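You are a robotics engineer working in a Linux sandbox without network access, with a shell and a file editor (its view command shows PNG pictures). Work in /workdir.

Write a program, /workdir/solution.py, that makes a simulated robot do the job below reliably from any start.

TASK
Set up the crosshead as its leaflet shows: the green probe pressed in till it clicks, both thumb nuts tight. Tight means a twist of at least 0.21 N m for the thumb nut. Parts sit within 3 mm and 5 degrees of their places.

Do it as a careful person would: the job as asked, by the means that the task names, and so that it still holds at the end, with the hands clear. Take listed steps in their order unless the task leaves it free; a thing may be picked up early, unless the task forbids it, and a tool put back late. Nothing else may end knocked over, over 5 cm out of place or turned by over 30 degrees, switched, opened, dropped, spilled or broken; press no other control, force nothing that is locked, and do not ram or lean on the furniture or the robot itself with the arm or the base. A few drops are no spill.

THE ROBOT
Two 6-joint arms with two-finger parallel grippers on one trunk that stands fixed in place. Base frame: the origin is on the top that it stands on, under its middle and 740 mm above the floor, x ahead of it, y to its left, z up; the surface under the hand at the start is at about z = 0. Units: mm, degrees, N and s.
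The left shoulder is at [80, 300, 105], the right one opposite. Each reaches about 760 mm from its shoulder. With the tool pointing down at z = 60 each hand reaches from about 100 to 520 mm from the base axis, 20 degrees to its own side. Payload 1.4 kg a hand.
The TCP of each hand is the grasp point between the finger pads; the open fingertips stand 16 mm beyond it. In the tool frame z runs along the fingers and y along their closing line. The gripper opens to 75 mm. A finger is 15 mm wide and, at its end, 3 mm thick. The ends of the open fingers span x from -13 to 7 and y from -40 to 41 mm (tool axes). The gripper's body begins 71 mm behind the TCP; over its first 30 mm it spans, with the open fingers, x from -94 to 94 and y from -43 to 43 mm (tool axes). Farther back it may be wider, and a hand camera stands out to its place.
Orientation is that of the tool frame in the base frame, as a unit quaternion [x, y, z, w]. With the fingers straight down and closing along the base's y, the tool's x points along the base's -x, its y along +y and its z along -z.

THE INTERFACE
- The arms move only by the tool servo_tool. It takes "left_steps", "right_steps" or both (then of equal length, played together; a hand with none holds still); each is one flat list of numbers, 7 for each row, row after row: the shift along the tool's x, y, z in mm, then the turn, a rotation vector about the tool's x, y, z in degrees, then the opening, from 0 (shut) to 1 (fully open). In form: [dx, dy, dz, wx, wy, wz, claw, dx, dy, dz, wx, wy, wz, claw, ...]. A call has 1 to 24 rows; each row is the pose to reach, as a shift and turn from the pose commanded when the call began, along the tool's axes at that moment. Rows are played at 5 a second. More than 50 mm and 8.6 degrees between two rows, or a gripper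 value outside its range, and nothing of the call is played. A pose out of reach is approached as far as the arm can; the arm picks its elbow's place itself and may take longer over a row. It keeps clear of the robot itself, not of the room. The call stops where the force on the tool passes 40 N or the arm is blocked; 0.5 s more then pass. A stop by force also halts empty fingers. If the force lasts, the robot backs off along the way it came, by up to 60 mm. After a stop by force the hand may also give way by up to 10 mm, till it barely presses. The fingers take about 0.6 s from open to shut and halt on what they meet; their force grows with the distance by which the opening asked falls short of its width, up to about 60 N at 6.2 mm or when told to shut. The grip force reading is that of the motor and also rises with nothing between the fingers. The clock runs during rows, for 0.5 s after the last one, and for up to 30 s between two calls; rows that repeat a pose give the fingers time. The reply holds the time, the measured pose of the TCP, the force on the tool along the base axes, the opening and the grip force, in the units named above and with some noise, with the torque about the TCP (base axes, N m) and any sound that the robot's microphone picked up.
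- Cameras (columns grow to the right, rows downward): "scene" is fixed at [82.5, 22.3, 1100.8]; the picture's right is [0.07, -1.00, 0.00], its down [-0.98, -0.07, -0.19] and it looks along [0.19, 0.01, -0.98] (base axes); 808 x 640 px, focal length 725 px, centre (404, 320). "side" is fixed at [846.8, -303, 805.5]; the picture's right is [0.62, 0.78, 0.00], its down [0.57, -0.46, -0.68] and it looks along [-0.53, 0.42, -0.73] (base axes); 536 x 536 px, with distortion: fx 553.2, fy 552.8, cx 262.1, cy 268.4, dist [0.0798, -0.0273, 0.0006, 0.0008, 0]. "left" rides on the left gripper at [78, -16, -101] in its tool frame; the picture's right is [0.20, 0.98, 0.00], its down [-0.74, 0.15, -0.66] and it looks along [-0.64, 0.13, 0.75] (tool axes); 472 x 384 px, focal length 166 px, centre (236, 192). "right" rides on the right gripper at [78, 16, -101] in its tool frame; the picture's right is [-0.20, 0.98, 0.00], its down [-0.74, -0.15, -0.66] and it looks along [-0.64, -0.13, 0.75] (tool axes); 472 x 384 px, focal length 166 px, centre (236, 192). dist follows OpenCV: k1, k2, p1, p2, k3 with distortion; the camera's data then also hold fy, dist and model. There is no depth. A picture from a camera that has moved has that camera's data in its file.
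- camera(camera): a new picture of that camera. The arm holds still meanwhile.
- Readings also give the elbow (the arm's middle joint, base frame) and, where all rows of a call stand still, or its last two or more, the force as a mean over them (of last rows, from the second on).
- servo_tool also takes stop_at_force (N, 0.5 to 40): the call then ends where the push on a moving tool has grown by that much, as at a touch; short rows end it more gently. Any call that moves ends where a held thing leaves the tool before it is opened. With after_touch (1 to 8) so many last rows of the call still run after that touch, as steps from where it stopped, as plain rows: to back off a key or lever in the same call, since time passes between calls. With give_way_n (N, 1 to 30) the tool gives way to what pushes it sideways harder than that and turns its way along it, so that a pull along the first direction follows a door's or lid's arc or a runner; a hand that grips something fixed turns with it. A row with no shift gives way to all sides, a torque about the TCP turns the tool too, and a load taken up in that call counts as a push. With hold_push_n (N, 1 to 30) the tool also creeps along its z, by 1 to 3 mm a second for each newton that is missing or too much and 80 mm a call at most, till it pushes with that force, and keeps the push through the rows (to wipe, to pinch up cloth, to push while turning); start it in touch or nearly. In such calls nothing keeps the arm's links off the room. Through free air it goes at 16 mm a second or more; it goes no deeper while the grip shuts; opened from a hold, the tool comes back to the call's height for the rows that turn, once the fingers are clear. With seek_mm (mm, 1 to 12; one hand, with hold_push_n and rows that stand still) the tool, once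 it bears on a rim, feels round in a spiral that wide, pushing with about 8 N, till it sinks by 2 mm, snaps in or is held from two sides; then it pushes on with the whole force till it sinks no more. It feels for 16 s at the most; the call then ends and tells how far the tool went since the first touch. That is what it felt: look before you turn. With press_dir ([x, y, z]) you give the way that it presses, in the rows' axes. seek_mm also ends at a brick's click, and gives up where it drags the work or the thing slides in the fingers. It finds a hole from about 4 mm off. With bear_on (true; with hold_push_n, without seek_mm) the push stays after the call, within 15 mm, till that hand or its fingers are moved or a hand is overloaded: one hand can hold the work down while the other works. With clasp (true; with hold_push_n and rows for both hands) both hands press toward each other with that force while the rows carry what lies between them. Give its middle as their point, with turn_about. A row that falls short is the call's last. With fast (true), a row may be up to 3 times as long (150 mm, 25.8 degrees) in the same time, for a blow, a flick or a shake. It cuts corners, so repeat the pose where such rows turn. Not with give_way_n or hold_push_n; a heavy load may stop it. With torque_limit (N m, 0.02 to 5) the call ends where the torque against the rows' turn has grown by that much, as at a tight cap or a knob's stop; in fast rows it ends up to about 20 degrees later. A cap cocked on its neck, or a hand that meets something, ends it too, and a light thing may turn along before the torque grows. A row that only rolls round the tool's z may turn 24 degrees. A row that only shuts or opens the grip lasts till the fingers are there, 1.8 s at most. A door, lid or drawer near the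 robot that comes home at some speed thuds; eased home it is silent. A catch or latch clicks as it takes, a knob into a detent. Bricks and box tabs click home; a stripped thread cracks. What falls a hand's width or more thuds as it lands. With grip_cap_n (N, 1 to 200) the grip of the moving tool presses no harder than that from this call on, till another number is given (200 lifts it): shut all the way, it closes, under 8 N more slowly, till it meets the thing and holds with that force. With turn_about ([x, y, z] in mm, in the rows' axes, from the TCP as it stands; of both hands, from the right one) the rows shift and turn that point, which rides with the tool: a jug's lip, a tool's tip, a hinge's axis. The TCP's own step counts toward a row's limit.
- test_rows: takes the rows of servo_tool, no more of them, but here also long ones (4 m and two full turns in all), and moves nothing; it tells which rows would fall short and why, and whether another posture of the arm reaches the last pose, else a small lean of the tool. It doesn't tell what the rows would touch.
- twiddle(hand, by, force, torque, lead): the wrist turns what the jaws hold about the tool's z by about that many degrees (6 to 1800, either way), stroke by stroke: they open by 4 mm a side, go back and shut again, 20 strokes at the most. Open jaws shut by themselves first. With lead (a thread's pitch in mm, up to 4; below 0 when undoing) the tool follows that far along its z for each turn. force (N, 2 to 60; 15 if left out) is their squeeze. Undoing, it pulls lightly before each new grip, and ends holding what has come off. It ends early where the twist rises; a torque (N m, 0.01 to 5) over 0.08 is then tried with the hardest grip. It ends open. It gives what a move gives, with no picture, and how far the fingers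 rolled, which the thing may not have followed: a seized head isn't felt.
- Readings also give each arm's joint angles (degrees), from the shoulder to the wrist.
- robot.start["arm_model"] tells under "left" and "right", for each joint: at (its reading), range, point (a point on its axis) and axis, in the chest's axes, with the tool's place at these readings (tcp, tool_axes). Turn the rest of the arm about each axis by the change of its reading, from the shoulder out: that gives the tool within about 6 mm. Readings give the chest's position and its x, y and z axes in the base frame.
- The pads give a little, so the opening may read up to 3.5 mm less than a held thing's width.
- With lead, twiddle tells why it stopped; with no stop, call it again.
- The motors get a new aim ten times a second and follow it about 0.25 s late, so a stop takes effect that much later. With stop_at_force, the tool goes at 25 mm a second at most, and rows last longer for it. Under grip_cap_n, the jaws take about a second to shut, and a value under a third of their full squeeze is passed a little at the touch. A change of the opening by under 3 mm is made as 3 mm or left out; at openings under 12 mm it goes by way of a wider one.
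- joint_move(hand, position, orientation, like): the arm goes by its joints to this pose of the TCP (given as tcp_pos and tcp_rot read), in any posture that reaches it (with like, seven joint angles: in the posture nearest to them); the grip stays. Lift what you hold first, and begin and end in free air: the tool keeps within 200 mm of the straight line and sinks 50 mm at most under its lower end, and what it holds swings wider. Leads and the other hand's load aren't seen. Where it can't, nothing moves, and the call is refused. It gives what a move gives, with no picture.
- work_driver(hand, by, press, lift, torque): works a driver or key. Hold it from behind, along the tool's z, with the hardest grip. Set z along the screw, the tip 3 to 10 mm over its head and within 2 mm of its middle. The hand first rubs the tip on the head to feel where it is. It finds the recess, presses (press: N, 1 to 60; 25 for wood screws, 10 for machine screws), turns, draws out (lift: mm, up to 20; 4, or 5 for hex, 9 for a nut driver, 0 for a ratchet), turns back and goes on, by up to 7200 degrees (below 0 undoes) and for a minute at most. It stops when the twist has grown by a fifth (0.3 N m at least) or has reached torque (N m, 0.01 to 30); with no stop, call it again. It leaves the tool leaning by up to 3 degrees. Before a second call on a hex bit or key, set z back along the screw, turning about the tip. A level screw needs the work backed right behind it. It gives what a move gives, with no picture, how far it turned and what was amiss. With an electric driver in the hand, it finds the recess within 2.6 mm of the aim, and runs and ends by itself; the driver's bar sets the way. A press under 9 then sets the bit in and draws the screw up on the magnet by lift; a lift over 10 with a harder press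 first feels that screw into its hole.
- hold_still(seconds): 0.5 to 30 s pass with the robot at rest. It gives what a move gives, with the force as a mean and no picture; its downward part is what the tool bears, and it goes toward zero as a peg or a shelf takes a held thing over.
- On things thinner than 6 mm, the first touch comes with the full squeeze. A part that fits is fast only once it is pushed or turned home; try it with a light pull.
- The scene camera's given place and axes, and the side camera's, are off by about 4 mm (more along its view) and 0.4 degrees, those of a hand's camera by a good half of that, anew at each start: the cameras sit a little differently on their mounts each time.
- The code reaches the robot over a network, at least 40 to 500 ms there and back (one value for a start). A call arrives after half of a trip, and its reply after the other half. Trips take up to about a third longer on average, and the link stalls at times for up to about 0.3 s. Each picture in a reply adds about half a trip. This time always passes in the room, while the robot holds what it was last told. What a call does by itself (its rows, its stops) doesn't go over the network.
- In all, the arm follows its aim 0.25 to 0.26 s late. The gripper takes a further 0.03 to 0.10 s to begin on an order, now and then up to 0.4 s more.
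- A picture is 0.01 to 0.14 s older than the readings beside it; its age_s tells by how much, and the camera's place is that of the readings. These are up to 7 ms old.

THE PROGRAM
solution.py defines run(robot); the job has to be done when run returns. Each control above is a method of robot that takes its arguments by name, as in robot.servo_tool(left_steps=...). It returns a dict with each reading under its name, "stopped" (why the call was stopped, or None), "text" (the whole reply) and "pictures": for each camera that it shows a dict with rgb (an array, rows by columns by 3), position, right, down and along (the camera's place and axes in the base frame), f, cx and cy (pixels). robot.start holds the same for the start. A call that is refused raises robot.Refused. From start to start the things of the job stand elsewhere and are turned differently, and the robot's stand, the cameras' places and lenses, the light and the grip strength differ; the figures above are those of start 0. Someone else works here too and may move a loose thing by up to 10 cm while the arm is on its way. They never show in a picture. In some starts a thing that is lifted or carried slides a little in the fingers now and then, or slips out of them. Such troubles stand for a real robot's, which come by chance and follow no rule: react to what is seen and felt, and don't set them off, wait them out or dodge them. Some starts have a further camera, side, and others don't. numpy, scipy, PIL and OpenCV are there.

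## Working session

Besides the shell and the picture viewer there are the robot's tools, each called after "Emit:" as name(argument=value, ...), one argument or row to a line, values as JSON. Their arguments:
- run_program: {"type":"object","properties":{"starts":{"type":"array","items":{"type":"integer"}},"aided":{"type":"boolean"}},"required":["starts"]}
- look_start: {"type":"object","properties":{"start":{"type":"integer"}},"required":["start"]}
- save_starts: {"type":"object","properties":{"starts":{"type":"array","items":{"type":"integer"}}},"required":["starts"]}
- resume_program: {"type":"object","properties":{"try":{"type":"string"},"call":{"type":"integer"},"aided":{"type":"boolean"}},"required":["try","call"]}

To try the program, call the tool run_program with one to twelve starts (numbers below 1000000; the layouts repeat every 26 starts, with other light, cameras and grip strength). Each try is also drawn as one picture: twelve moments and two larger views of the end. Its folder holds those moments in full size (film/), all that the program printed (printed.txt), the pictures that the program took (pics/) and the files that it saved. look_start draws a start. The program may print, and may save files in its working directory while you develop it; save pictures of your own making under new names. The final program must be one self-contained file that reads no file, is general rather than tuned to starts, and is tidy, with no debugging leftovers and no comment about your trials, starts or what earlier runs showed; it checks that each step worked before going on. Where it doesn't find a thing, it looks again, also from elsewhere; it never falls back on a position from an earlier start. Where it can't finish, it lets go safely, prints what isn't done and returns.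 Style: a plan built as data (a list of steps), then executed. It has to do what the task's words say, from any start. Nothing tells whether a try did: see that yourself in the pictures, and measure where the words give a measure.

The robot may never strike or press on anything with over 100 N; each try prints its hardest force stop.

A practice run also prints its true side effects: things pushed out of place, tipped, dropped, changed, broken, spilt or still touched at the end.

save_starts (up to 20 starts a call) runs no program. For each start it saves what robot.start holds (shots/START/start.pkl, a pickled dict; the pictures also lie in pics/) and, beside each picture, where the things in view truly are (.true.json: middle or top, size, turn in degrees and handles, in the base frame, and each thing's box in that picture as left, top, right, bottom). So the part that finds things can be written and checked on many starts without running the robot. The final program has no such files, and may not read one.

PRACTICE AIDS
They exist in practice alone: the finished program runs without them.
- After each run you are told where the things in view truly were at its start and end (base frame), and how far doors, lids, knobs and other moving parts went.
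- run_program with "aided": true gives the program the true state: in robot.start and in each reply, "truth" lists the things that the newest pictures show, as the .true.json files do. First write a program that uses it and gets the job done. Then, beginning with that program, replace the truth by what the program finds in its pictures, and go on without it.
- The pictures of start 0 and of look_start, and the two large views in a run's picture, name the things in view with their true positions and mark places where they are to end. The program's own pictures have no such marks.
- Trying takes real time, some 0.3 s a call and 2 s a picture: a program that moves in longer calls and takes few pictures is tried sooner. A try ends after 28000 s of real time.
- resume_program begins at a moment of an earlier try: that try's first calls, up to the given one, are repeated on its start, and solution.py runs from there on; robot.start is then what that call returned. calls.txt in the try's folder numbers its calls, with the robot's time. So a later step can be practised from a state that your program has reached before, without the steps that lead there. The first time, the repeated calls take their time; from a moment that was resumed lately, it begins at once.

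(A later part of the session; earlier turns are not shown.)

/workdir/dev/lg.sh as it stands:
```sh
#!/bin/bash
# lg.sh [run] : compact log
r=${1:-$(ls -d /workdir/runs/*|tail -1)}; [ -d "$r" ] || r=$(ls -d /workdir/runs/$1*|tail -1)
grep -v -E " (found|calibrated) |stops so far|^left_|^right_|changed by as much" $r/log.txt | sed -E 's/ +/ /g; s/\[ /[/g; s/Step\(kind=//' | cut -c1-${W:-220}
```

```bash
cd /workdir; for s in 4 9 12 19 21; do echo == $s; W=170 dev/lg.sh 032_start$s | grep -E "hold probe|pressed" ; done; W=150 dev/lg.sh 032_start4 | awk '/STATE 22/{f=1} f' | grep -v -E "anchor|^left_|swept" | head -150
```

```text
== 4
344 t444 hold probe right 7.78 tilt 40 [3.08 0. 33.54] 0 0 bank 0.00
381 t493 pressed 8 [-1.33 1.58 -1.55] [0.19 0.2 -6.65 -0.16 0.2 -0.11] [0.6 0.8 8.7]
382 t494 pressed 12 [-2.75 1.13 -3.32] [-0.03 1.51 -10.5 -0.4 0.21 -0.24] [0.7 1.4 10.1]
383 t496 pressed 16 [-5.42 1.52 -7.1 ] [-0.57 1.32 -13.24 -0.44 0.21 -0.27] [3. 0.9 12.6]
384 t497 pressed 20 [-7.99 1.57 -10.04] [0.43 1.11 -17.74 -0.36 0.38 -0.23] [2.7 1.9 16.5]
385 t498 pressed 24 [-9.12 1.84 -11.13] [-0.81 1.5 -23.22 -0.35 -0.07 -0.26] [2.9 1.1 20.6]
386 t500 pressed 28 [-9.98 2.06 -12.67] [-1.58 1.18 -26.87 -0.28 -0.18 -0.26] [0.2 -0.4 25.6]
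387 t501 pressed 31 [-11.2 2.95 -13.48] [-1.18 2.76 -30.13 -0.61 -0.11 -0.46] [2.1 2.1 28.4]
388 t502 pressed 34 [-13.12 4.16 -18.07] [-2.55 1.53 -29.96 -0.52 0.02 -0.4 ] [6.1 3. 26.7]
389 t503 pressed 37 [-14.23 5.28 -20.46] [-0.63 1.45 -34.36 -0.45 0.24 -0.26] [4.5 2. 30.9]
== 9
323 t496 hold probe left 8.37 tilt 40 [3.08 0. 33.54] -30 0 bank 0.00
416 t607 pressed 8 [-1.15 -0.85 -1.46] [-0.06 0.13 -7.07 0.04 0.07 0.05] [0.4 0.1 8.9]
417 t608 pressed 12 [-2.44 -0.57 -3.49] [-1.16 -0.3 -11.15 0.1 -0.22 0.1 ] [0.7 -0.4 9.6]
418 t610 pressed 16 [-4.17 -0.81 -8.53] [-2.3 1.31 -13.29 -0.19 -0.29 -0.04] [2.9 -1.6 10. ]
419 t611 pressed 20 [-5.49 -0.57 -15.46] [-3.16 -0.26 -14.84 0.26 -0.05 0.24] [1.1 1.1 13.9]
== 12
309 t438 hold probe left 9.81 tilt 25 [0.81 0. 32.32] -20 0 bank 0.00
336 t479 pressed 8 [-0.46 -0.01 -0.54] [-0.4 -0.68 -7.71 0.17 -0.09 0.07] [0.6 -1.1 5.6]
337 t480 pressed 12 [-1.07 0.18 -1.27] [-0. -0.41 -11.39 0.1 0.06 0.08] [0.5 -0.8 10.5]
338 t482 pressed 16 [-2.95 -0.06 -4.75] [-1.21 0.54 -13.87 -0.07 -0.17 0.01] [-0.3 -0.7 14.3]
339 t483 pressed 20 [-4.19 0.53 -5.8 ] [-0.12 -0.81 -19.34 0.18 0.01 0.07] [1.3 -0.8 18.3]
340 t484 pressed 24 [-5.93 1.29 -8.56] [-0.64 -0.81 -22.02 0.21 -0.01 0.05] [0.6 -1.5 23.6]
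== 19
281 t464 hold probe left 9.19 tilt 30 [1.51 0. 32.75] -30 0 bank -0.00
327 t539 pressed 8 [-0.64 0.49 -0.8 ] [0.71 -0.35 -7.02 0.11 0.3 0. ] [0.8 -0.8 9.1]
328 t540 pressed 12 [-2.64 0.84 -2.74] [-0.75 -0.01 -11.42 0.01 -0.2 0.01] [1.5 -1.2 8.1]
329 t542 pressed 16 [-3.92 0.28 -4.29] [-0.1 -0.27 -14.86 0.13 0.07 0.05] [1.6 -1.3 14.3]
330 t544 pressed 20 [-6.02 -0.85 -7.4 ] [-0.59 0.93 -17.95 -0.1 0.02 -0.02] [0.8 0.6 18.6]
331 t545 pressed 24 [-7.58 -1.35 -9.21] [-0.16 0.07 -22.74 0.05 0.06 0.03] [0.9 1. 21.1]
332 t547 pressed 28 [-8.78 -1.75 -15.99] [-3.07 1.47 -22.51 -0.17 -0.12 -0.07] [3.3 -0.3 23.1]
== 21
270 t420 hold probe right 7.76 tilt 40 [3.08 0. 33.54] 0 0 bank 0.00
300 t462 pressed 8 [0.05 -0.88 -0.87] [-0.93 -0. -7.67 0.02 -0.19 0.02] [-0.3 0.3 7.5]
301 t463 pressed 12 [-1.64 -1.65 -3.31] [-0.58 -1.47 -11.38 0.33 -0.16 0.18] [1.1 0.6 11.2]
302 t464 pressed 16 [-2.81 -2.79 -5.64] [-0.18 -0.64 -14.64 0.13 0.11 0.07] [1.3 -0.5 14.2]
303 t466 pressed 20 [-3.86 -5.21 -8.61] [-0.95 0.14 -18.2 -0.01 0.01 0.01] [0.9 0.8 20.2]
304 t467 pressed 24 [-4.31 -6.95 -15.48] [-4.01 -1.39 -18.87 0.23 -0.19 0.07] [2.8 1.4 17.6]
656 t907 STATE 22 call 656
656 t907 strokes right 0.00 98.02 -61.98
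658 t909 #179 locate block agree 0.96 n 114
658 t909 #180 locate block agree 0.96 n 114
663 t918 snug 58.10 0.12 29.30 0.03
664 t920 snug 18.42 0.11 29.00 0.02
665 t922 snug -21.64 0.08 29.00 0.03
666 t924 snug -61.91 0.02 29.00 0.06
671 t932 snug 57.92 0.09 27.30 0.06
672 t934 snug 18.20 0.10 27.30 0.05
673 t936 snug -21.88 0.10 27.30 0.00
674 t938 snug -61.91 0.12 27.30 0.04
679 t946 snug 58.13 0.11 29.30 0.06
680 t948 snug 18.74 0.16 29.30 0.11
681 t950 snug -19.82 0.31 29.30 0.18
682 t952 snug -58.06 0.36 27.30 0.31
686 t958 snug 61.54 0.62 27.00 0.40
690 t963 twist 0.62 1.24 28.40 0.45 0.23
691 t964 twist 0.62 0.89 28.40 0.48 0.22
692 t966 twist 0.62 0.80 28.40 0.51 0.24
693 t967 twist 0.62 0.88 28.40 0.48 0.23
694 t968 twist 0.62 0.79 28.40 0.51 0.25
695 t969 twist 0.62 1.03 28.40 0.47 0.25
696 t970 twist 0.62 0.85 28.40 0.50 0.22
697 t971 twist 0.62 0.92 28.40 0.47 0.28
698 t972 twist 0.62 0.89 28.40 0.48 0.23
699 t973 twist 0.62 0.84 28.40 0.50 0.23
700 t974 twist 0.62 0.90 28.40 0.48 0.19
701 t976 twist 0.62 0.88 28.70 0.47 0.26
702 t977 twist 0.62 0.86 28.70 0.48 0.23
703 t978 twist 0.62 0.88 28.70 0.48 0.27
708 t984 snug 59.49 0.33 28.70 0.06
709 t987 snug 19.58 0.07 20.90 0.07
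710 t988 STOPPED stopped in row 3 (right hand): the held thing left the tool; the commanded pose is now the measured one
710 t988 snug 4.46 -0.00 0.00 0.06
718 t997 twist 0.62 3.68 27.30 0.04 -0.05
719 t998 twist 0.62 2.03 27.30 0.33 0.11
720 t999 twist 0.62 1.47 27.30 0.39 0.33
721 t1000 twist 0.62 1.14 27.30 0.43 0.27
722 t1001 twist 0.62 0.99 27.30 0.48 0.33
723 t1002 twist 0.62 0.94 27.30 0.50 0.28
724 t1004 twist 0.62 1.10 27.30 0.47 0.39
725 t1005 twist 0.62 1.18 27.30 0.45 0.29
726 t1006 twist 0.62 0.92 27.30 0.49 0.28
727 t1007 twist 0.62 0.85 27.30 0.49 0.31
728 t1008 twist 0.62 0.96 27.30 0.48 0.32
729 t1009 twist 0.62 0.82 27.30 0.52 0.23
730 t1010 twist 0.62 1.05 27.30 0.46 0.44
731 t1011 twist 0.62 0.61 27.30 0.53 0.32
736 t1019 snug 60.44 0.46 28.40 0.28
737 t1021 STOPPED stopped in row 5 (right hand): the held thing left the tool; the commanded pose is now the measured one
737 t1021 snug 32.20 0.00 0.00 0.00
744 t1028 twist 0.62 1.85 28.70 0.36 0.33
745 t1030 twist 0.62 2.05 28.70 0.29 0.19
746 t1031 twist 0.62 2.15 28.70 0.26 0.14
747 t1032 twist 0.62 1.92 28.40 0.31 0.13
748 t1033 twist 0.62 2.91 28.10 0.14 0.05
749 t1034 twist 0.62 3.43 27.80 0.04 0.02
750 t1035 twist 0.62 3.30 27.30 0.05 -0.04
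751 t1036 twist 0.62 2.05 27.00 0.27 0.34
752 t1038 twist 0.62 1.37 27.00 0.36 0.41
753 t1039 twist 0.62 1.12 27.00 0.43 0.27
754 t1040 twist 0.62 1.35 27.00 0.41 0.36
755 t1041 twist 0.62 0.77 27.00 0.48 0.36
756 t1042 twist 0.62 0.64 27.00 0.52 0.34
757 t1043 twist 0.62 1.03 27.00 0.43 0.27
762 t1050 snug 60.65 0.47 28.10 0.36
763 t1052 STOPPED stopped in row 6 (right hand): the held thing left the tool; the commanded pose is now the measured one
763 t1052 snug 25.58 0.00 0.00 0.07
768 t1058 twist 0.62 1.24 29.00 0.45 0.34
769 t1059 twist 0.62 0.91 29.00 0.50 0.36
770 t1060 twist 0.62 0.89 29.00 0.48 0.34
771 t1062 twist 0.62 1.05 29.00 0.45 0.35
772 t1063 twist 0.62 0.77 29.00 0.51 0.34
773 t1064 twist 0.62 1.10 29.00 0.44 0.33
774 t1065 twist 0.62 0.84 29.00 0.48 0.35
775 t1066 twist 0.62 0.74 29.00 0.50 0.35
776 t1067 twist 0.62 0.87 29.00 0.48 0.29
777 t1068 twist 0.62 0.98 29.00 0.46 0.37
778 t1069 twist 0.62 1.16 29.00 0.43 0.32
779 t1070 twist 0.62 0.98 29.00 0.47 0.31
780 t1072 twist 0.62 0.96 29.00 0.49 0.31
781 t1073 twist 0.62 1.01 29.00 0.47 0.33
787 t1081 snug 60.17 0.41 27.30 0.30
788 t1084 STOPPED stopped in row 6 (right hand): the held thing left the tool; the commanded pose is now the measured one
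788 t1084 snug 19.78 -0.00 0.00 0.04
794 t1091 twist 0.62 0.74 28.10 0.50 0.44
795 t1092 twist 0.62 0.62 28.10 0.51 0.35
796 t1093 twist 0.62 0.62 28.10 0.54 0.36
797 t1094 twist 0.62 0.48 28.10 0.55 0.36
798 t1095 twist 0.62 0.54 28.10 0.53 0.37
799 t1096 twist 0.62 0.37 28.10 0.56 0.36
803 t1102 STATE 23 call 803
803 t1102 strokes right 0.00 112.58 -47.42
805 t1104 #181 locate block agree 0.96 n 107
805 t1104 #182 locate block agree 0.96 n 107
810 t1113 snug 74.84 0.38 27.00 0.24
811 t1115 snug 37.13 0.42 27.30 0.27
812 t1117 snug -0.06 0.56 27.30 0.49
817 t1123 twist 0.60 1.33 29.00 0.42 0.18
818 t1124 twist 0.60 1.40 29.00 0.37 0.20
819 t1125 twist 0.60 0.98 29.00 0.45 0.20
820 t1126 twist 0.60 1.34 29.00 0.40 0.20
821 t1127 twist 0.60 1.12 29.00 0.43 0.16
822 t1128 twist 0.60 1.28 28.70 0.39 0.15
823 t1129 twist 0.60 1.33 28.70 0.41 0.19
824 t1130 twist 0.60 1.31 28.70 0.41 0.18
825 t1132 twist 0.60 1.35 28.70 0.39 0.22
826 t1133 twist 0.60 2.05 28.70 0.26 0.19
827 t1134 twist 0.60 2.16 28.40 0.28 0.11
828 t1135 twist 0.60 2.55 28.10 0.21 0.07
829 t1136 twist 0.60 3.02 27.80 0.11 0.03
830 t1137 twist 0.60 3.92 27.30 -0.03 -0.02
835 t1144 snug 75.20 0.45 27.80 0.27
836 t1147 STOPPED stopped in row 6 (right hand): the held thing left the tool; the commanded pose is now the measured one
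836 t1147 snug 35.08 -0.00 0.00 -0.04
841 t1153 twist 0.60 1.35 28.40 0.42 0.11
842 t1154 twist 0.60 0.86 28.40 0.46 0.25
843 t1155 twist 0.60 1.08 28.40 0.42 0.24
844 t1156 twist 0.60 1.18 28.40 0.43 0.24
845 t1157 twist 0.60 0.98 28.40 0.44 0.30
846 t1158 twist 0.60 1.23 28.40 0.40 0.20
847 t1159 twist 0.60 1.09 28.40 0.43 0.26
848 t1160 twist 0.60 1.00 28.40 0.45 0.19
849 t1162 twist 0.60 1.15 28.40 0.43 0.31
850 t1163 twist 0.60 1.07 28.40 0.45 0.24
851 t1164 twist 0.60 0.91 28.40 0.45 0.22
852 t1165 twist 0.60 1.18 28.40 0.41 0.22
853 t1166 twist 0.60 0.90 28.40 0.46 0.28
854 t1168 twist 0.60 0.92 28.40 0.45 0.28
859 t1175 snug 74.00 0.25 29.00 0.13
860 t1177 snug 36.21 0.40 28.40 0.30
861 t1178 STOPPED stopped in row 5 (right hand): the held thing left the tool; the commanded pose is now the measured one
861 t1178 snug 7.60 0.00 1.20 0.01
866 t1184 twist 0.60 1.64 28.70 0.36 0.19
867 t1186 twist 0.60 2.21 28.40 0.24 0.10
868 t1187 twist 0.60 2.62 28.10 0.19 0.02
869 t1188 twist 0.60 3.08 27.80 0.11 -0.02
870 t1189 twist 0.60 3.41 27.00 0.07 0.00
871 t1190 twist 0.60 1.84 27.00 0.31 0.18
872 t1191 twist 0.60 1.16 27.00 0.42 0.22
873 t1192 twist 0.60 0.90 27.00 0.47 0.21
874 t1193 twist 0.60 0.82 27.00 0.46 0.27
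875 t1194 twist 0.60 1.04 27.00 0.44 0.36
876 t1196 twist 0.60 0.81 27.00 0.48 0.28
877 t1197 twist 0.60 0.90 27.00 0.46 0.28
878 t1198 twist 0.60 0.79 27.00 0.49 0.27
879 t1199 twist 0.60 0.90 27.00 0.46 0.27
884 t1206 snug 75.20 0.41 28.10 0.28
885 t1209 STOPPED stopped in row 5 (right hand): the held thing left the tool; the commanded pose is now the measured one
```

```bash
cd /workdir; ls; wc -l src/*.py; ls runs | tail -20
```

```text
dev
pics
runs
shots
solution.py
src
src_026
start0
tmp
  117 src/a_geometry.py
  145 src/b_shapes.py
  164 src/c_sight.py
  127 src/d_kinematics.py
  249 src/e_arm.py
  152 src/f_survey.py
  141 src/g_planning.py
  196 src/h_work.py
  562 src/i_job.py
   43 src/z_plan.py
 1896 total
026_start4
026_start5
031_start12
031_start13
031_start14
031_start18
031_start19
031_start6
032_start11
032_start12
032_start13
032_start14
032_start18
032_start19
032_start21
032_start4
032_start5
032_start6
032_start8
032_start9
```

```bash
cd /workdir; cat src/e_arm.py
```

```text
# ---------------------------------------------------------------- moving an arm

FRICTION_LAG = 0.2  # degrees by which a joint trails its command
STIFFNESS = np.radians([80, 80, 80, 10, 10, 10])  # N m for each degree between a joint and its command
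MIDDLE = np.array([30.0, 5, 85, 70, 90, 0])
SAG = np.array([0, 0.015, 0.008, 0, -0.012, 0])  # share by which a joint truly turns more than its motor
MODEL_SPREAD = np.array([2.0] * 6 + [8, 8, 4, 0.7, 0.7, 1] + [0.25] * 3 + [0.005, 0.01, 0.01, 0.01, 0.01, 0.005])


class Trouble(Exception):
    """A step did not go as planned."""


@dataclass
class Sighting:
    """A thing's pose in the hand camera's frame, kept for calibrating the arm."""

    q: np.ndarray
    landmark: Thing
    seen: np.ndarray
    weight: np.ndarray


class Arm:
    """One arm. Postures are the motors' angles; poses are where the tool truly is."""

    def __init__(self, robot, side):
        self.robot, self.side, self.chain = robot, side, Chain(robot.start, side)
        self.offsets, self.gains, self.stand, self.sightings = np.zeros(6), 1 + SAG, np.eye(4), []
        self.bias, self.strain = np.zeros(6), np.zeros(6)
        self.opening, self.held, self.grip, self.sounds = OPENING, None, None, set()
        self.failures = []
        self.read(robot.start)
        self.aim, self.guessing = self.q, False
        self.mount = self.given_mount = inverse(self.pose) @ camera_pose(robot.start["pictures"][side])

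    def read(self, reply):
        self.reply = reply
        given = pose(Rotation.from_quat(reply[f"{self.side}_tcp_rot"]).as_matrix(), reply[f"{self.side}_tcp_pos"])
        q = np.array(reply[f"{self.side}_joint angles"])[MOVING_JOINTS]
        back = inverse(self.chain.forward(q))
        J = untwist(back @ self.chain.forward(q + 0.01 * np.eye(6))).T / 0.01
        self.q = q + np.linalg.solve(J.T @ J + np.eye(6), J.T @ untwist(back @ given))
        self.width = reply[f"{self.side}_width"]
        self.sounds |= set(re.findall("[a-z]+", str(reply.get("heard", ""))))
        self.force = np.array(reply.get(f"{self.side}_mean force", reply[f"{self.side}_contact_force"]))

    @property
    def pose(self):
        return self.forward(self.q)

    @property
    def foot(self):
        """The middle of the held part's underside."""
        return carry(self.pose, self.grip[:3, 3])

    def joints(self, q):
        """The joints' true angles for the motors' angles."""
        return MIDDLE + (q - MIDDLE) * self.gains + self.offsets

    def forward(self, q):
        return self.stand @ self.chain.forward(self.joints(q))

    def posture(self, T):
        return MIDDLE + (self.chain.backward(inverse(self.stand) @ T) - self.offsets - MIDDLE) / self.gains

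    def spheres(self, q, opening, load=None):
        """Spheres round the forearm, the hand and points that it carries, for many postures."""
        _, elbow, wrist, T = self.chain.links(self.joints(q))
        local = Jaws(opening).spheres(self.chain.sign)
        if load is not None:
            local = np.vstack([local, np.c_[load, np.zeros(len(load))]])
        hand = local[:, :3] @ np.swapaxes(T[..., :3, :3], -1, -2) + T[..., None, :3, 3]
        fore = elbow[..., None, :] + np.linspace(0, 1, 5)[:, None] * (wrist - elbow)[..., None, :]
        centres = carry(self.stand, np.concatenate([hand, fore], -2))
        radii = np.broadcast_to(np.r_[local[:, 3], [48] * 5][:, None], centres.shape[:-1] + (1,))
        return np.concatenate([centres, radii], -1)

    def rows(self, aims):
        rows = untwist(inverse(self.chain.forward(self.aim)) @ self.chain.forward(aims))
        return {f"{self.side}_steps": np.c_[rows, np.full(len(rows), self.opening / OPENING)].ravel().tolist()}

    def reaches(self, T):
        """Whether the robot lets the hand come down to a pose, with a little to spare."""
        inward = unit((self.chain.base - T[:3, 3]) * (1, 1, 0))
        q = self.posture(np.array([raised(T, 50), raised(T, 25), T, shifted(T, 4 * (inward - UP))])) + self.bias
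        if self.chain.self_gap(q).min() > 35:
            return True
        aims = np.vstack([np.linspace(self.aim, q[0], 12)[1:-1], q])
        return not np.isnan(aims).any() and "fall short" not in self.robot.test_rows(**self.rows(aims))["text"]

    def play(self, aims, **options):
        """Commands the motors through postures; returns why the robot stopped, if it did."""
        if np.isnan(aims).any():
            raise Trouble(f"the {self.side} arm does not reach there")
        aims = np.clip(aims, self.chain.low + 0.3, self.chain.high - 0.3)
        for first in range(0, len(aims), 24):
            chunk = np.array(aims[first:first + 24])
            self.read(self.robot.servo_tool(**self.rows(chunk), **options))
            self.aim = chunk[-1]
            if self.reply["stopped"]:
                self.slacken()
                if self.held and "left the tool" in self.reply["stopped"]:
                    kind, self.held = self.held.kind, None
                    raise Trouble(f"the {kind} slipped out of the fingers")
                return self.reply["stopped"]
        return None

    def slacken(self):
        """Takes the command to lie where the arm stands, as it does after a stop."""
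        self.aim, self.strain, self.guessing = self.q + self.bias, np.zeros(6), True

    def anchor(self):
        """Makes the command known again, by a move in joint space that goes nowhere."""
        self.slacken()
        T = self.chain.forward(self.aim)
        dbg("anchor", self.q, self.bias)
        try:
            self.read(self.robot.joint_move(hand=self.side, position=T[:3, 3].tolist(), like=np.insert(self.aim, 2, 0).tolist(),
                                            orientation=Rotation.from_matrix(T[:3, :3]).as_quat().tolist()))
            self.guessing = False
        except self.robot.Refused as e:
            dbg("refused", e)
        dbg("anchored", self.q, self.reply["text"][:100])

    def follow(self, postures, free=True, **options):
        """Runs through postures, leading each joint by what friction and load hold it back."""
        aims = []
        for step, q in zip(np.diff([self.q, *postures], axis=0), postures):
            self.strain = np.clip(self.strain + 0.7 * step, -FRICTION_LAG, FRICTION_LAG)
            aims.append(q + self.bias + self.strain)
        stop = self.play(aims, **options)
        if free and not stop and not self.guessing and self.chain.slack(aims[-1]) > 0.5:
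            self.bias = np.clip(self.bias + 0.6 * (postures[-1] - self.q), -2, 2)
        return stop

    def sweep(self, waypoints):
        """Moves smoothly through postures in free air."""
        if self.guessing:
            self.anchor()
        corners = np.array([self.q, *waypoints])
        fine = np.vstack([np.linspace(a, b, 40, endpoint=False) for a, b in zip(corners, corners[1:])] + [corners[-1]])
        poses = self.chain.forward(fine)
        steps = untwist(inverse(poses[:-1]) @ poses[1:])
        rows = np.r_[0, np.cumsum(np.maximum(norm(steps[:, :3], axis=1) / 36, norm(steps[:, 3:], axis=1) / 7.5))]
        ticks = np.arange(1, int(rows[-1]) + 4)
        speeds = np.minimum(np.minimum(ticks / 2, ticks[::-1] / 3), 1)
        marks = np.cumsum(speeds) / speeds.sum() * rows[-1]
        stop = self.follow(np.array([np.interp(marks, rows, joint) for joint in fine.T]).T)
        dbg("swept", self.side, self.q, self.aim - self.q, self.pose[:3, 3] - self.forward(corners[-1])[:3, 3], self.held is not None)
        if stop or np.abs(self.q - corners[-1]).max() > 4:
            self.slacken()
            raise Trouble(f"the {self.side} arm fell short: {stop}")

    def line(self, T, step=10.0, rest=0, **options):
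        """Moves the tool straight to a pose, by `step` mm a row."""
        start = self.pose
        d = untwist(inverse(start) @ T)
        count = int(max(norm(d[:3]) / step, norm(d[3:]) / 5)) + 1
        poses = np.array([between(start, T, min(k / count, 1)) for k in range(1, count + 1 + rest)])
        return self.follow(self.posture(poses), **options)

    def withdraw(self, height):
        """Raises the fingertips straight up, leaning the hand outward as far as the joints need it."""
        tip = carry(self.pose, TIP * UP)
        across = unit(np.cross(tip - self.chain.base, UP))
        leans = Rotation.from_rotvec(np.arange(0, 31, 2.0)[:, None] * across, degrees=True).as_matrix()
        poses = np.array([raised(turned(self.pose, R, tip), height) for R in leans])
        able = self.chain.slack(self.posture(poses)) > min(2.5, self.chain.slack(self.q) - 0.5)
        if able.any():
            self.line(poses[able.argmax()], 8)
        elif height > 12:
            self.withdraw(height - 10)

    def settle(self, T, point=(0, 0, TIP), tolerance=0.8):
        """Repeats a move until a point of the tool lies about where the pose puts it."""
        bias = self.bias
        for tries_left in range(4, -1, -1):
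            miss = norm((carry(self.pose, point) - carry(T, point)) * (1, 1, 0.6))
            if miss < (tolerance * (1.6 - 0.15 * tries_left) if tries_left else 3.5):
                return
            if not tries_left or self.line(T):
                break
        self.bias = bias
        self.slacken()
        raise Trouble(f"the {self.side} hand was held back")

    def levers(self, point):
        """How a point that rides with the tool moves (m) and turns (rad) with each joint (rad)."""
        now, moved = self.pose, self.forward(self.q + 0.01 * np.eye(6)) @ inverse(self.pose)
        turns = Rotation.from_matrix(moved[:, :3, :3]).as_rotvec()
        return np.c_[((moved @ np.r_[point, 1])[:, :3] - point) / 1000, turns] / np.radians(0.01)

    def bear(self, point, down=0.0, torque=0.0, rows=3):
        """Bears down on a point and twists clockwise about it, and lets go of all other strain."""
        aim = self.q + self.bias + self.levers(point) @ (0, 0, -down, 0, 0, -torque) / STIFFNESS
        self.strain = np.zeros(6)
        return self.play(np.linspace(self.aim, aim, max(rows, int(np.abs(aim - self.aim).max() / 2)) + 1)[1:])

    def load(self, point):
        """The force (N) and torque (N m) that the tool puts on a point, by how far the joints are held back."""
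        weights = 1 / (STIFFNESS * FRICTION_LAG)
        A = np.vstack([weights[:, None] * self.levers(point), np.diag([0.1, 0.1, 0.05, 3, 3, 0.5])])
        return np.linalg.lstsq(A, np.r_[(self.aim - self.q - self.bias) / FRICTION_LAG, np.zeros(6)], rcond=None)[0]

    def set_opening(self, opening, **options):
        self.opening = float(np.clip(opening, 0, OPENING))
        self.play([self.aim], **options)

    def look(self):
        picture = self.robot.camera(camera=self.side)["pictures"][self.side]
        return View(picture, self.pose @ self.mount, [(Jaws(self.width), self.pose)])

    def find_mount(self, view):
        """Places the camera on the hand by where the fingertips show in its picture."""
        view.T, hiders, view.hiders = self.given_mount, view.hiders, []
        guesses = pose(p=np.array(list(itertools.product(range(-7, 8), range(-6, 7), (-4, 0, 4))), float))
        fit = search_shape(view, Fingertips(self.width), np.eye(4), np.array([3, 3, 3, 0, 0, 0]), guesses)
        if fit.agreement > 0.85:
            self.mount = self.given_mount = inverse(fit.T) @ self.given_mount
        view.T, view.hiders = self.pose @ self.mount, hiders
        return fit.agreement > 0.85

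    def calibrate(self, view, landmark, fit):
        """Fits the joints' offsets and the arm's stand to all that its camera has seen."""
        eye = carry(inverse(fit.pivot), view.T[:3, 3])
        doubt = np.linalg.inv(fit.information + 1e-3 * np.eye(6))
        doubt += np.diag([0.3] * 3 + [0.2 if landmark.kind == "block" else 30] * 3) ** 2
        doubt[:3, :3] += np.outer(eye, eye) * (0.2 / landmark.shape.radius) ** 2
        weight = np.linalg.cholesky(np.linalg.inv(doubt)).T
        self.sightings.append(Sighting(self.q, landmark, inverse(view.T) @ fit.pivot, weight))

        marks = list(dict.fromkeys(s.landmark for s in self.sightings))
        index = [marks.index(s.landmark) for s in self.sightings]
        q, seen, weights = (np.array([getattr(s, k) for s in self.sightings]) for k in ("q", "seen", "weight"))
        places = np.array([s.landmark.T for s in self.sightings])
        play = np.array([(0.01,) * 3 if m.kind == "block" else (8, 8, 0.5) for m in marks])
        foot = pose(p=self.chain.base)

        def errors(x):
            offsets, stand, lean, gains, moves = np.split(x * np.r_[MODEL_SPREAD, play.ravel()], (6, 12, 15, 21))
            self.offsets, self.gains = offsets, 1 + SAG + gains
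            self.stand, self.mount = foot @ twist(stand) @ inverse(foot), twist([0, 0, 0, *lean]) @ self.given_mount
            misses = untwist(inverse(self.forward(q) @ self.mount @ seen) @ pose(p=moves.reshape(-1, 3)[index]) @ places)
            misses = (weights @ misses[..., None])[..., 0]
            return np.r_[(misses / (1 + (misses ** 2).sum(1, keepdims=True) / 25) ** 0.25).ravel(), x]

        errors(least_squares(errors, np.zeros(len(MODEL_SPREAD) + play.size), method="lm", xtol=1e-4).x)
        view.T, view.hiders = self.pose @ self.mount, [(Jaws(self.width), self.pose)]
```

```bash
cd /workdir; cat src/h_work.py
```

```text
# ---------------------------------------------------------------- seating parts and turning nuts

PECKS = [(0, 0), (0, 0), (1.8, 0), (-1.8, 0), (0, 1.4), (0, -1.4), (3.6, 0), (-3.6, 0),
         (1.8, 1.4), (-1.8, -1.4), (1.8, -1.4), (-1.8, 1.4)]
CLICKS = {"snap", "click"}
PITCH = 1.25    # of the studs' thread
NUT_GRIP = 7.0  # how much lower than for carrying a nut is gripped for turning
TIGHT = 0.5     # N m, well over the least that is asked, as it is felt through the joints


@dataclass(frozen=True)
class Seat:
    """Where a part belongs in the block's frame. The other heights count from there."""

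    kind: str
    place: tuple
    entry: float       # where the part meets its hole or stud
    rise: float        # where it hangs clear over everything
    rest: float = 0.0  # where it comes to rest before it is pressed or screwed home

    def frame(self, block):
        return block @ flat(*self.place[:2], 90, self.place[2])


@dataclass
class Hold:
    """A way to move a part: the arm, the tool's pose in the part's frame, and the part's stance at either end."""

    cost: float
    arm: Arm
    thing: Thing
    grip: np.ndarray
    take: np.ndarray
    put: np.ndarray = None


class Insertion:
    """Brings a held part over its seat, finds the way in by light touches, and pushes it home."""

    def __init__(self, job, seat, hold):
        self.job, self.seat, self.arm, self.block = job, seat, hold.arm, job.block.T
        self.turn = inverse(seat.frame(self.block)) @ hold.put

    @property
    def frame(self):
        return self.seat.frame(self.block) @ self.turn

    @property
    def foot(self):
        return carry(inverse(self.frame), self.arm.foot)

    def aim(self, x, y, height):
        return self.frame @ flat(x, y, 0, height) @ inverse(self.arm.grip)

    def look(self, learn=False):
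        if self.arm.guessing:
            raise Trouble(f"the hand met something over the {self.seat.kind}'s seat")
        view, self.block = self.job.see_block(self.arm, learn)
        return view

    def touch(self, x, y, reach):
        """Comes down at an offset from the seat, and follows the part down for as long as it sinks."""
        arm, seat = self.arm, self.seat
        if self.foot[2] < seat.entry + 2:
            arm.line(self.aim(*self.foot[:2], seat.entry + 5), 6, free=False)
        if norm(self.foot[:2] - (x, y)) > 1.5:
            arm.line(self.aim(x, y, seat.entry + 5))
        arm.settle(self.aim(x, y, seat.entry + 2.5), arm.grip[:3, 3])
        dbg("above", x, y, self.foot - seat.entry * UP)
        arm.line(self.aim(x, y, seat.entry - reach), 2, free=False)
        dbg("peck", self.foot - seat.entry * UP, arm.load(arm.foot))
        for _ in range(8):
            before = self.foot[2]
            if seat.rest + 1 < before < seat.entry - 3.5:
                stride = min(2 * (seat.entry - before), 20)
                arm.line(self.aim(*self.foot[:2], max(before - stride, seat.rest - 3)), 4, free=False)
            if before - self.foot[2] < 2:
                arm.bear(arm.foot, 5)
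            dbg("sank", self.foot - seat.entry * UP, arm.load(arm.foot))
            if before - self.foot[2] < 0.7 or arm.guessing:
                break

    def rock(self):
        """Works a part that sticks on its way down, by leaning it round under a firmer push."""
        for side in [*spokes(4), 0 * UP]:
            if self.arm.bear(self.arm.foot + 25 * side, 11):
                break
            dbg("rocked", self.foot)
        self.arm.bear(self.arm.foot, 4)

    def press(self):
        """Pushes harder and harder till there is a click."""
        arm, point = self.arm, self.arm.foot
        for force in (8, 12, 16, 20, 24, 28, 31, 34, 37, 40, 43):
            if arm.sounds & CLICKS or arm.bear(point, force):
                break
            dbg("pressed", force, arm.foot - point, arm.load(point), arm.force)
        if not arm.sounds & CLICKS:
            raise Trouble(f"the {self.seat.kind} does not click")

    def run(self):
        job, seat, arm = self.job, self.seat, self.arm
        job.travel(arm, self.aim(0, 0, seat.rise))
        job.check_grip(arm, self.look(learn=True))
        arm.line(self.aim(0, 0, seat.entry + 4), 4)
        self.look()
        arm.sounds.clear()
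        depth = seat.entry - seat.rest
        beside = [(0, 4.2)] if depth < 4 else []
        for count, (x, y) in enumerate(beside + PECKS):
            self.touch(x, y, 3.5 if count else 4.5)
            view = self.look()
            if seat.rest + 3 < self.foot[2] < seat.entry - 5:
                self.rock()
                view = self.look()
            dbg("stopped at", self.foot)
            if count >= len(beside) and (self.foot[2] < seat.rest + min(3.5, depth / 2) or arm.sounds & CLICKS):
                break
            job.check_grip(arm, view, self.frame[2, 3] + seat.entry if abs(self.foot[2] - seat.entry) < 5 else None)
            dbg("slid", self.foot - seat.entry * UP)
        else:
            raise Trouble(f"the {seat.kind} does not go in")
        if seat.kind == "probe":
            self.press()
        arm.bear(arm.foot, 1)
        dbg("seat", seat.kind, self.foot)


class Wrench:
    """A hand that stands over a nut and turns it in strokes about the upright, between two headings."""

    def __init__(self, arm, place, tilt, first, last):
        self.arm, self.place, self.tilt, self.first, self.last = arm, place, tilt, first, last
        self.middle = (first + last) / 2

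    @property
    def heading(self):
        return self.middle + wrap(bearing(self.arm.pose[:, 1]) - 90 - self.middle)

    @property
    def twist(self):
        return -self.arm.load(self.place)[5]

    def swing(self, heading, pace):
        headings = np.linspace(self.heading, heading, int(abs(heading - self.heading) / pace) + 2)[1:]
        return self.arm.follow(self.arm.posture(grasp("nut", self.place, self.tilt, headings)), free=False, fast=True)

    def swing_open(self, heading):
        self.arm.set_opening(46)
        if self.arm.guessing:
            self.arm.anchor()
        if self.swing(heading, 22):
            raise Trouble("the hand met something by the nut")

    def regrip(self, force):
        """Lets go, swings back to the stroke's beginning and grips with a force."""
        self.swing_open(self.first)
        self.arm.settle(grasp("nut", self.place, self.tilt, self.first), tolerance=1.5)
        self.arm.set_opening(0, grip_cap_n=force)
        if not 25 < self.arm.width < 32:
            raise Trouble("the fingers missed the nut")

    def turn(self, degrees, pace):
        """Turns clockwise as far as asked or as the stroke goes; returns how far."""
        before = self.heading
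        self.swing(max(before - degrees, self.last), pace)
        return before - self.heading

    def snug(self, torque):
        """Turns on with a grip that slides before it harms the thread; returns whether the twist rose that high."""
        self.regrip(30)
        while self.heading > self.last + 10:
            self.turn(40, 7)
            dbg("snug", self.heading, self.twist, self.arm.width, self.arm.reply[self.arm.side + "_wrist_torque"][2])
            if self.arm.guessing or self.twist > torque:
                return True
        return False

    def holds(self, torque):
        """Whether the nut comes to stand under a twist."""
        self.regrip(200)
        still = 0
        for _ in range(14):
            before = self.heading
            if self.arm.bear(self.place, 0, torque, rows=2):
                return False
            dbg("twist", torque, before - self.heading, self.arm.width, self.twist, self.arm.reply[self.arm.side + "_wrist_torque"][2])
            still = still + 1 if before - self.heading < 0.6 and self.twist > 0.8 * torque else 0
            if still == 3:
                break
        self.arm.bear(self.place)
        return still == 3

    def leave(self):
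        self.swing_open(self.middle)
        self.arm.withdraw(30)
```

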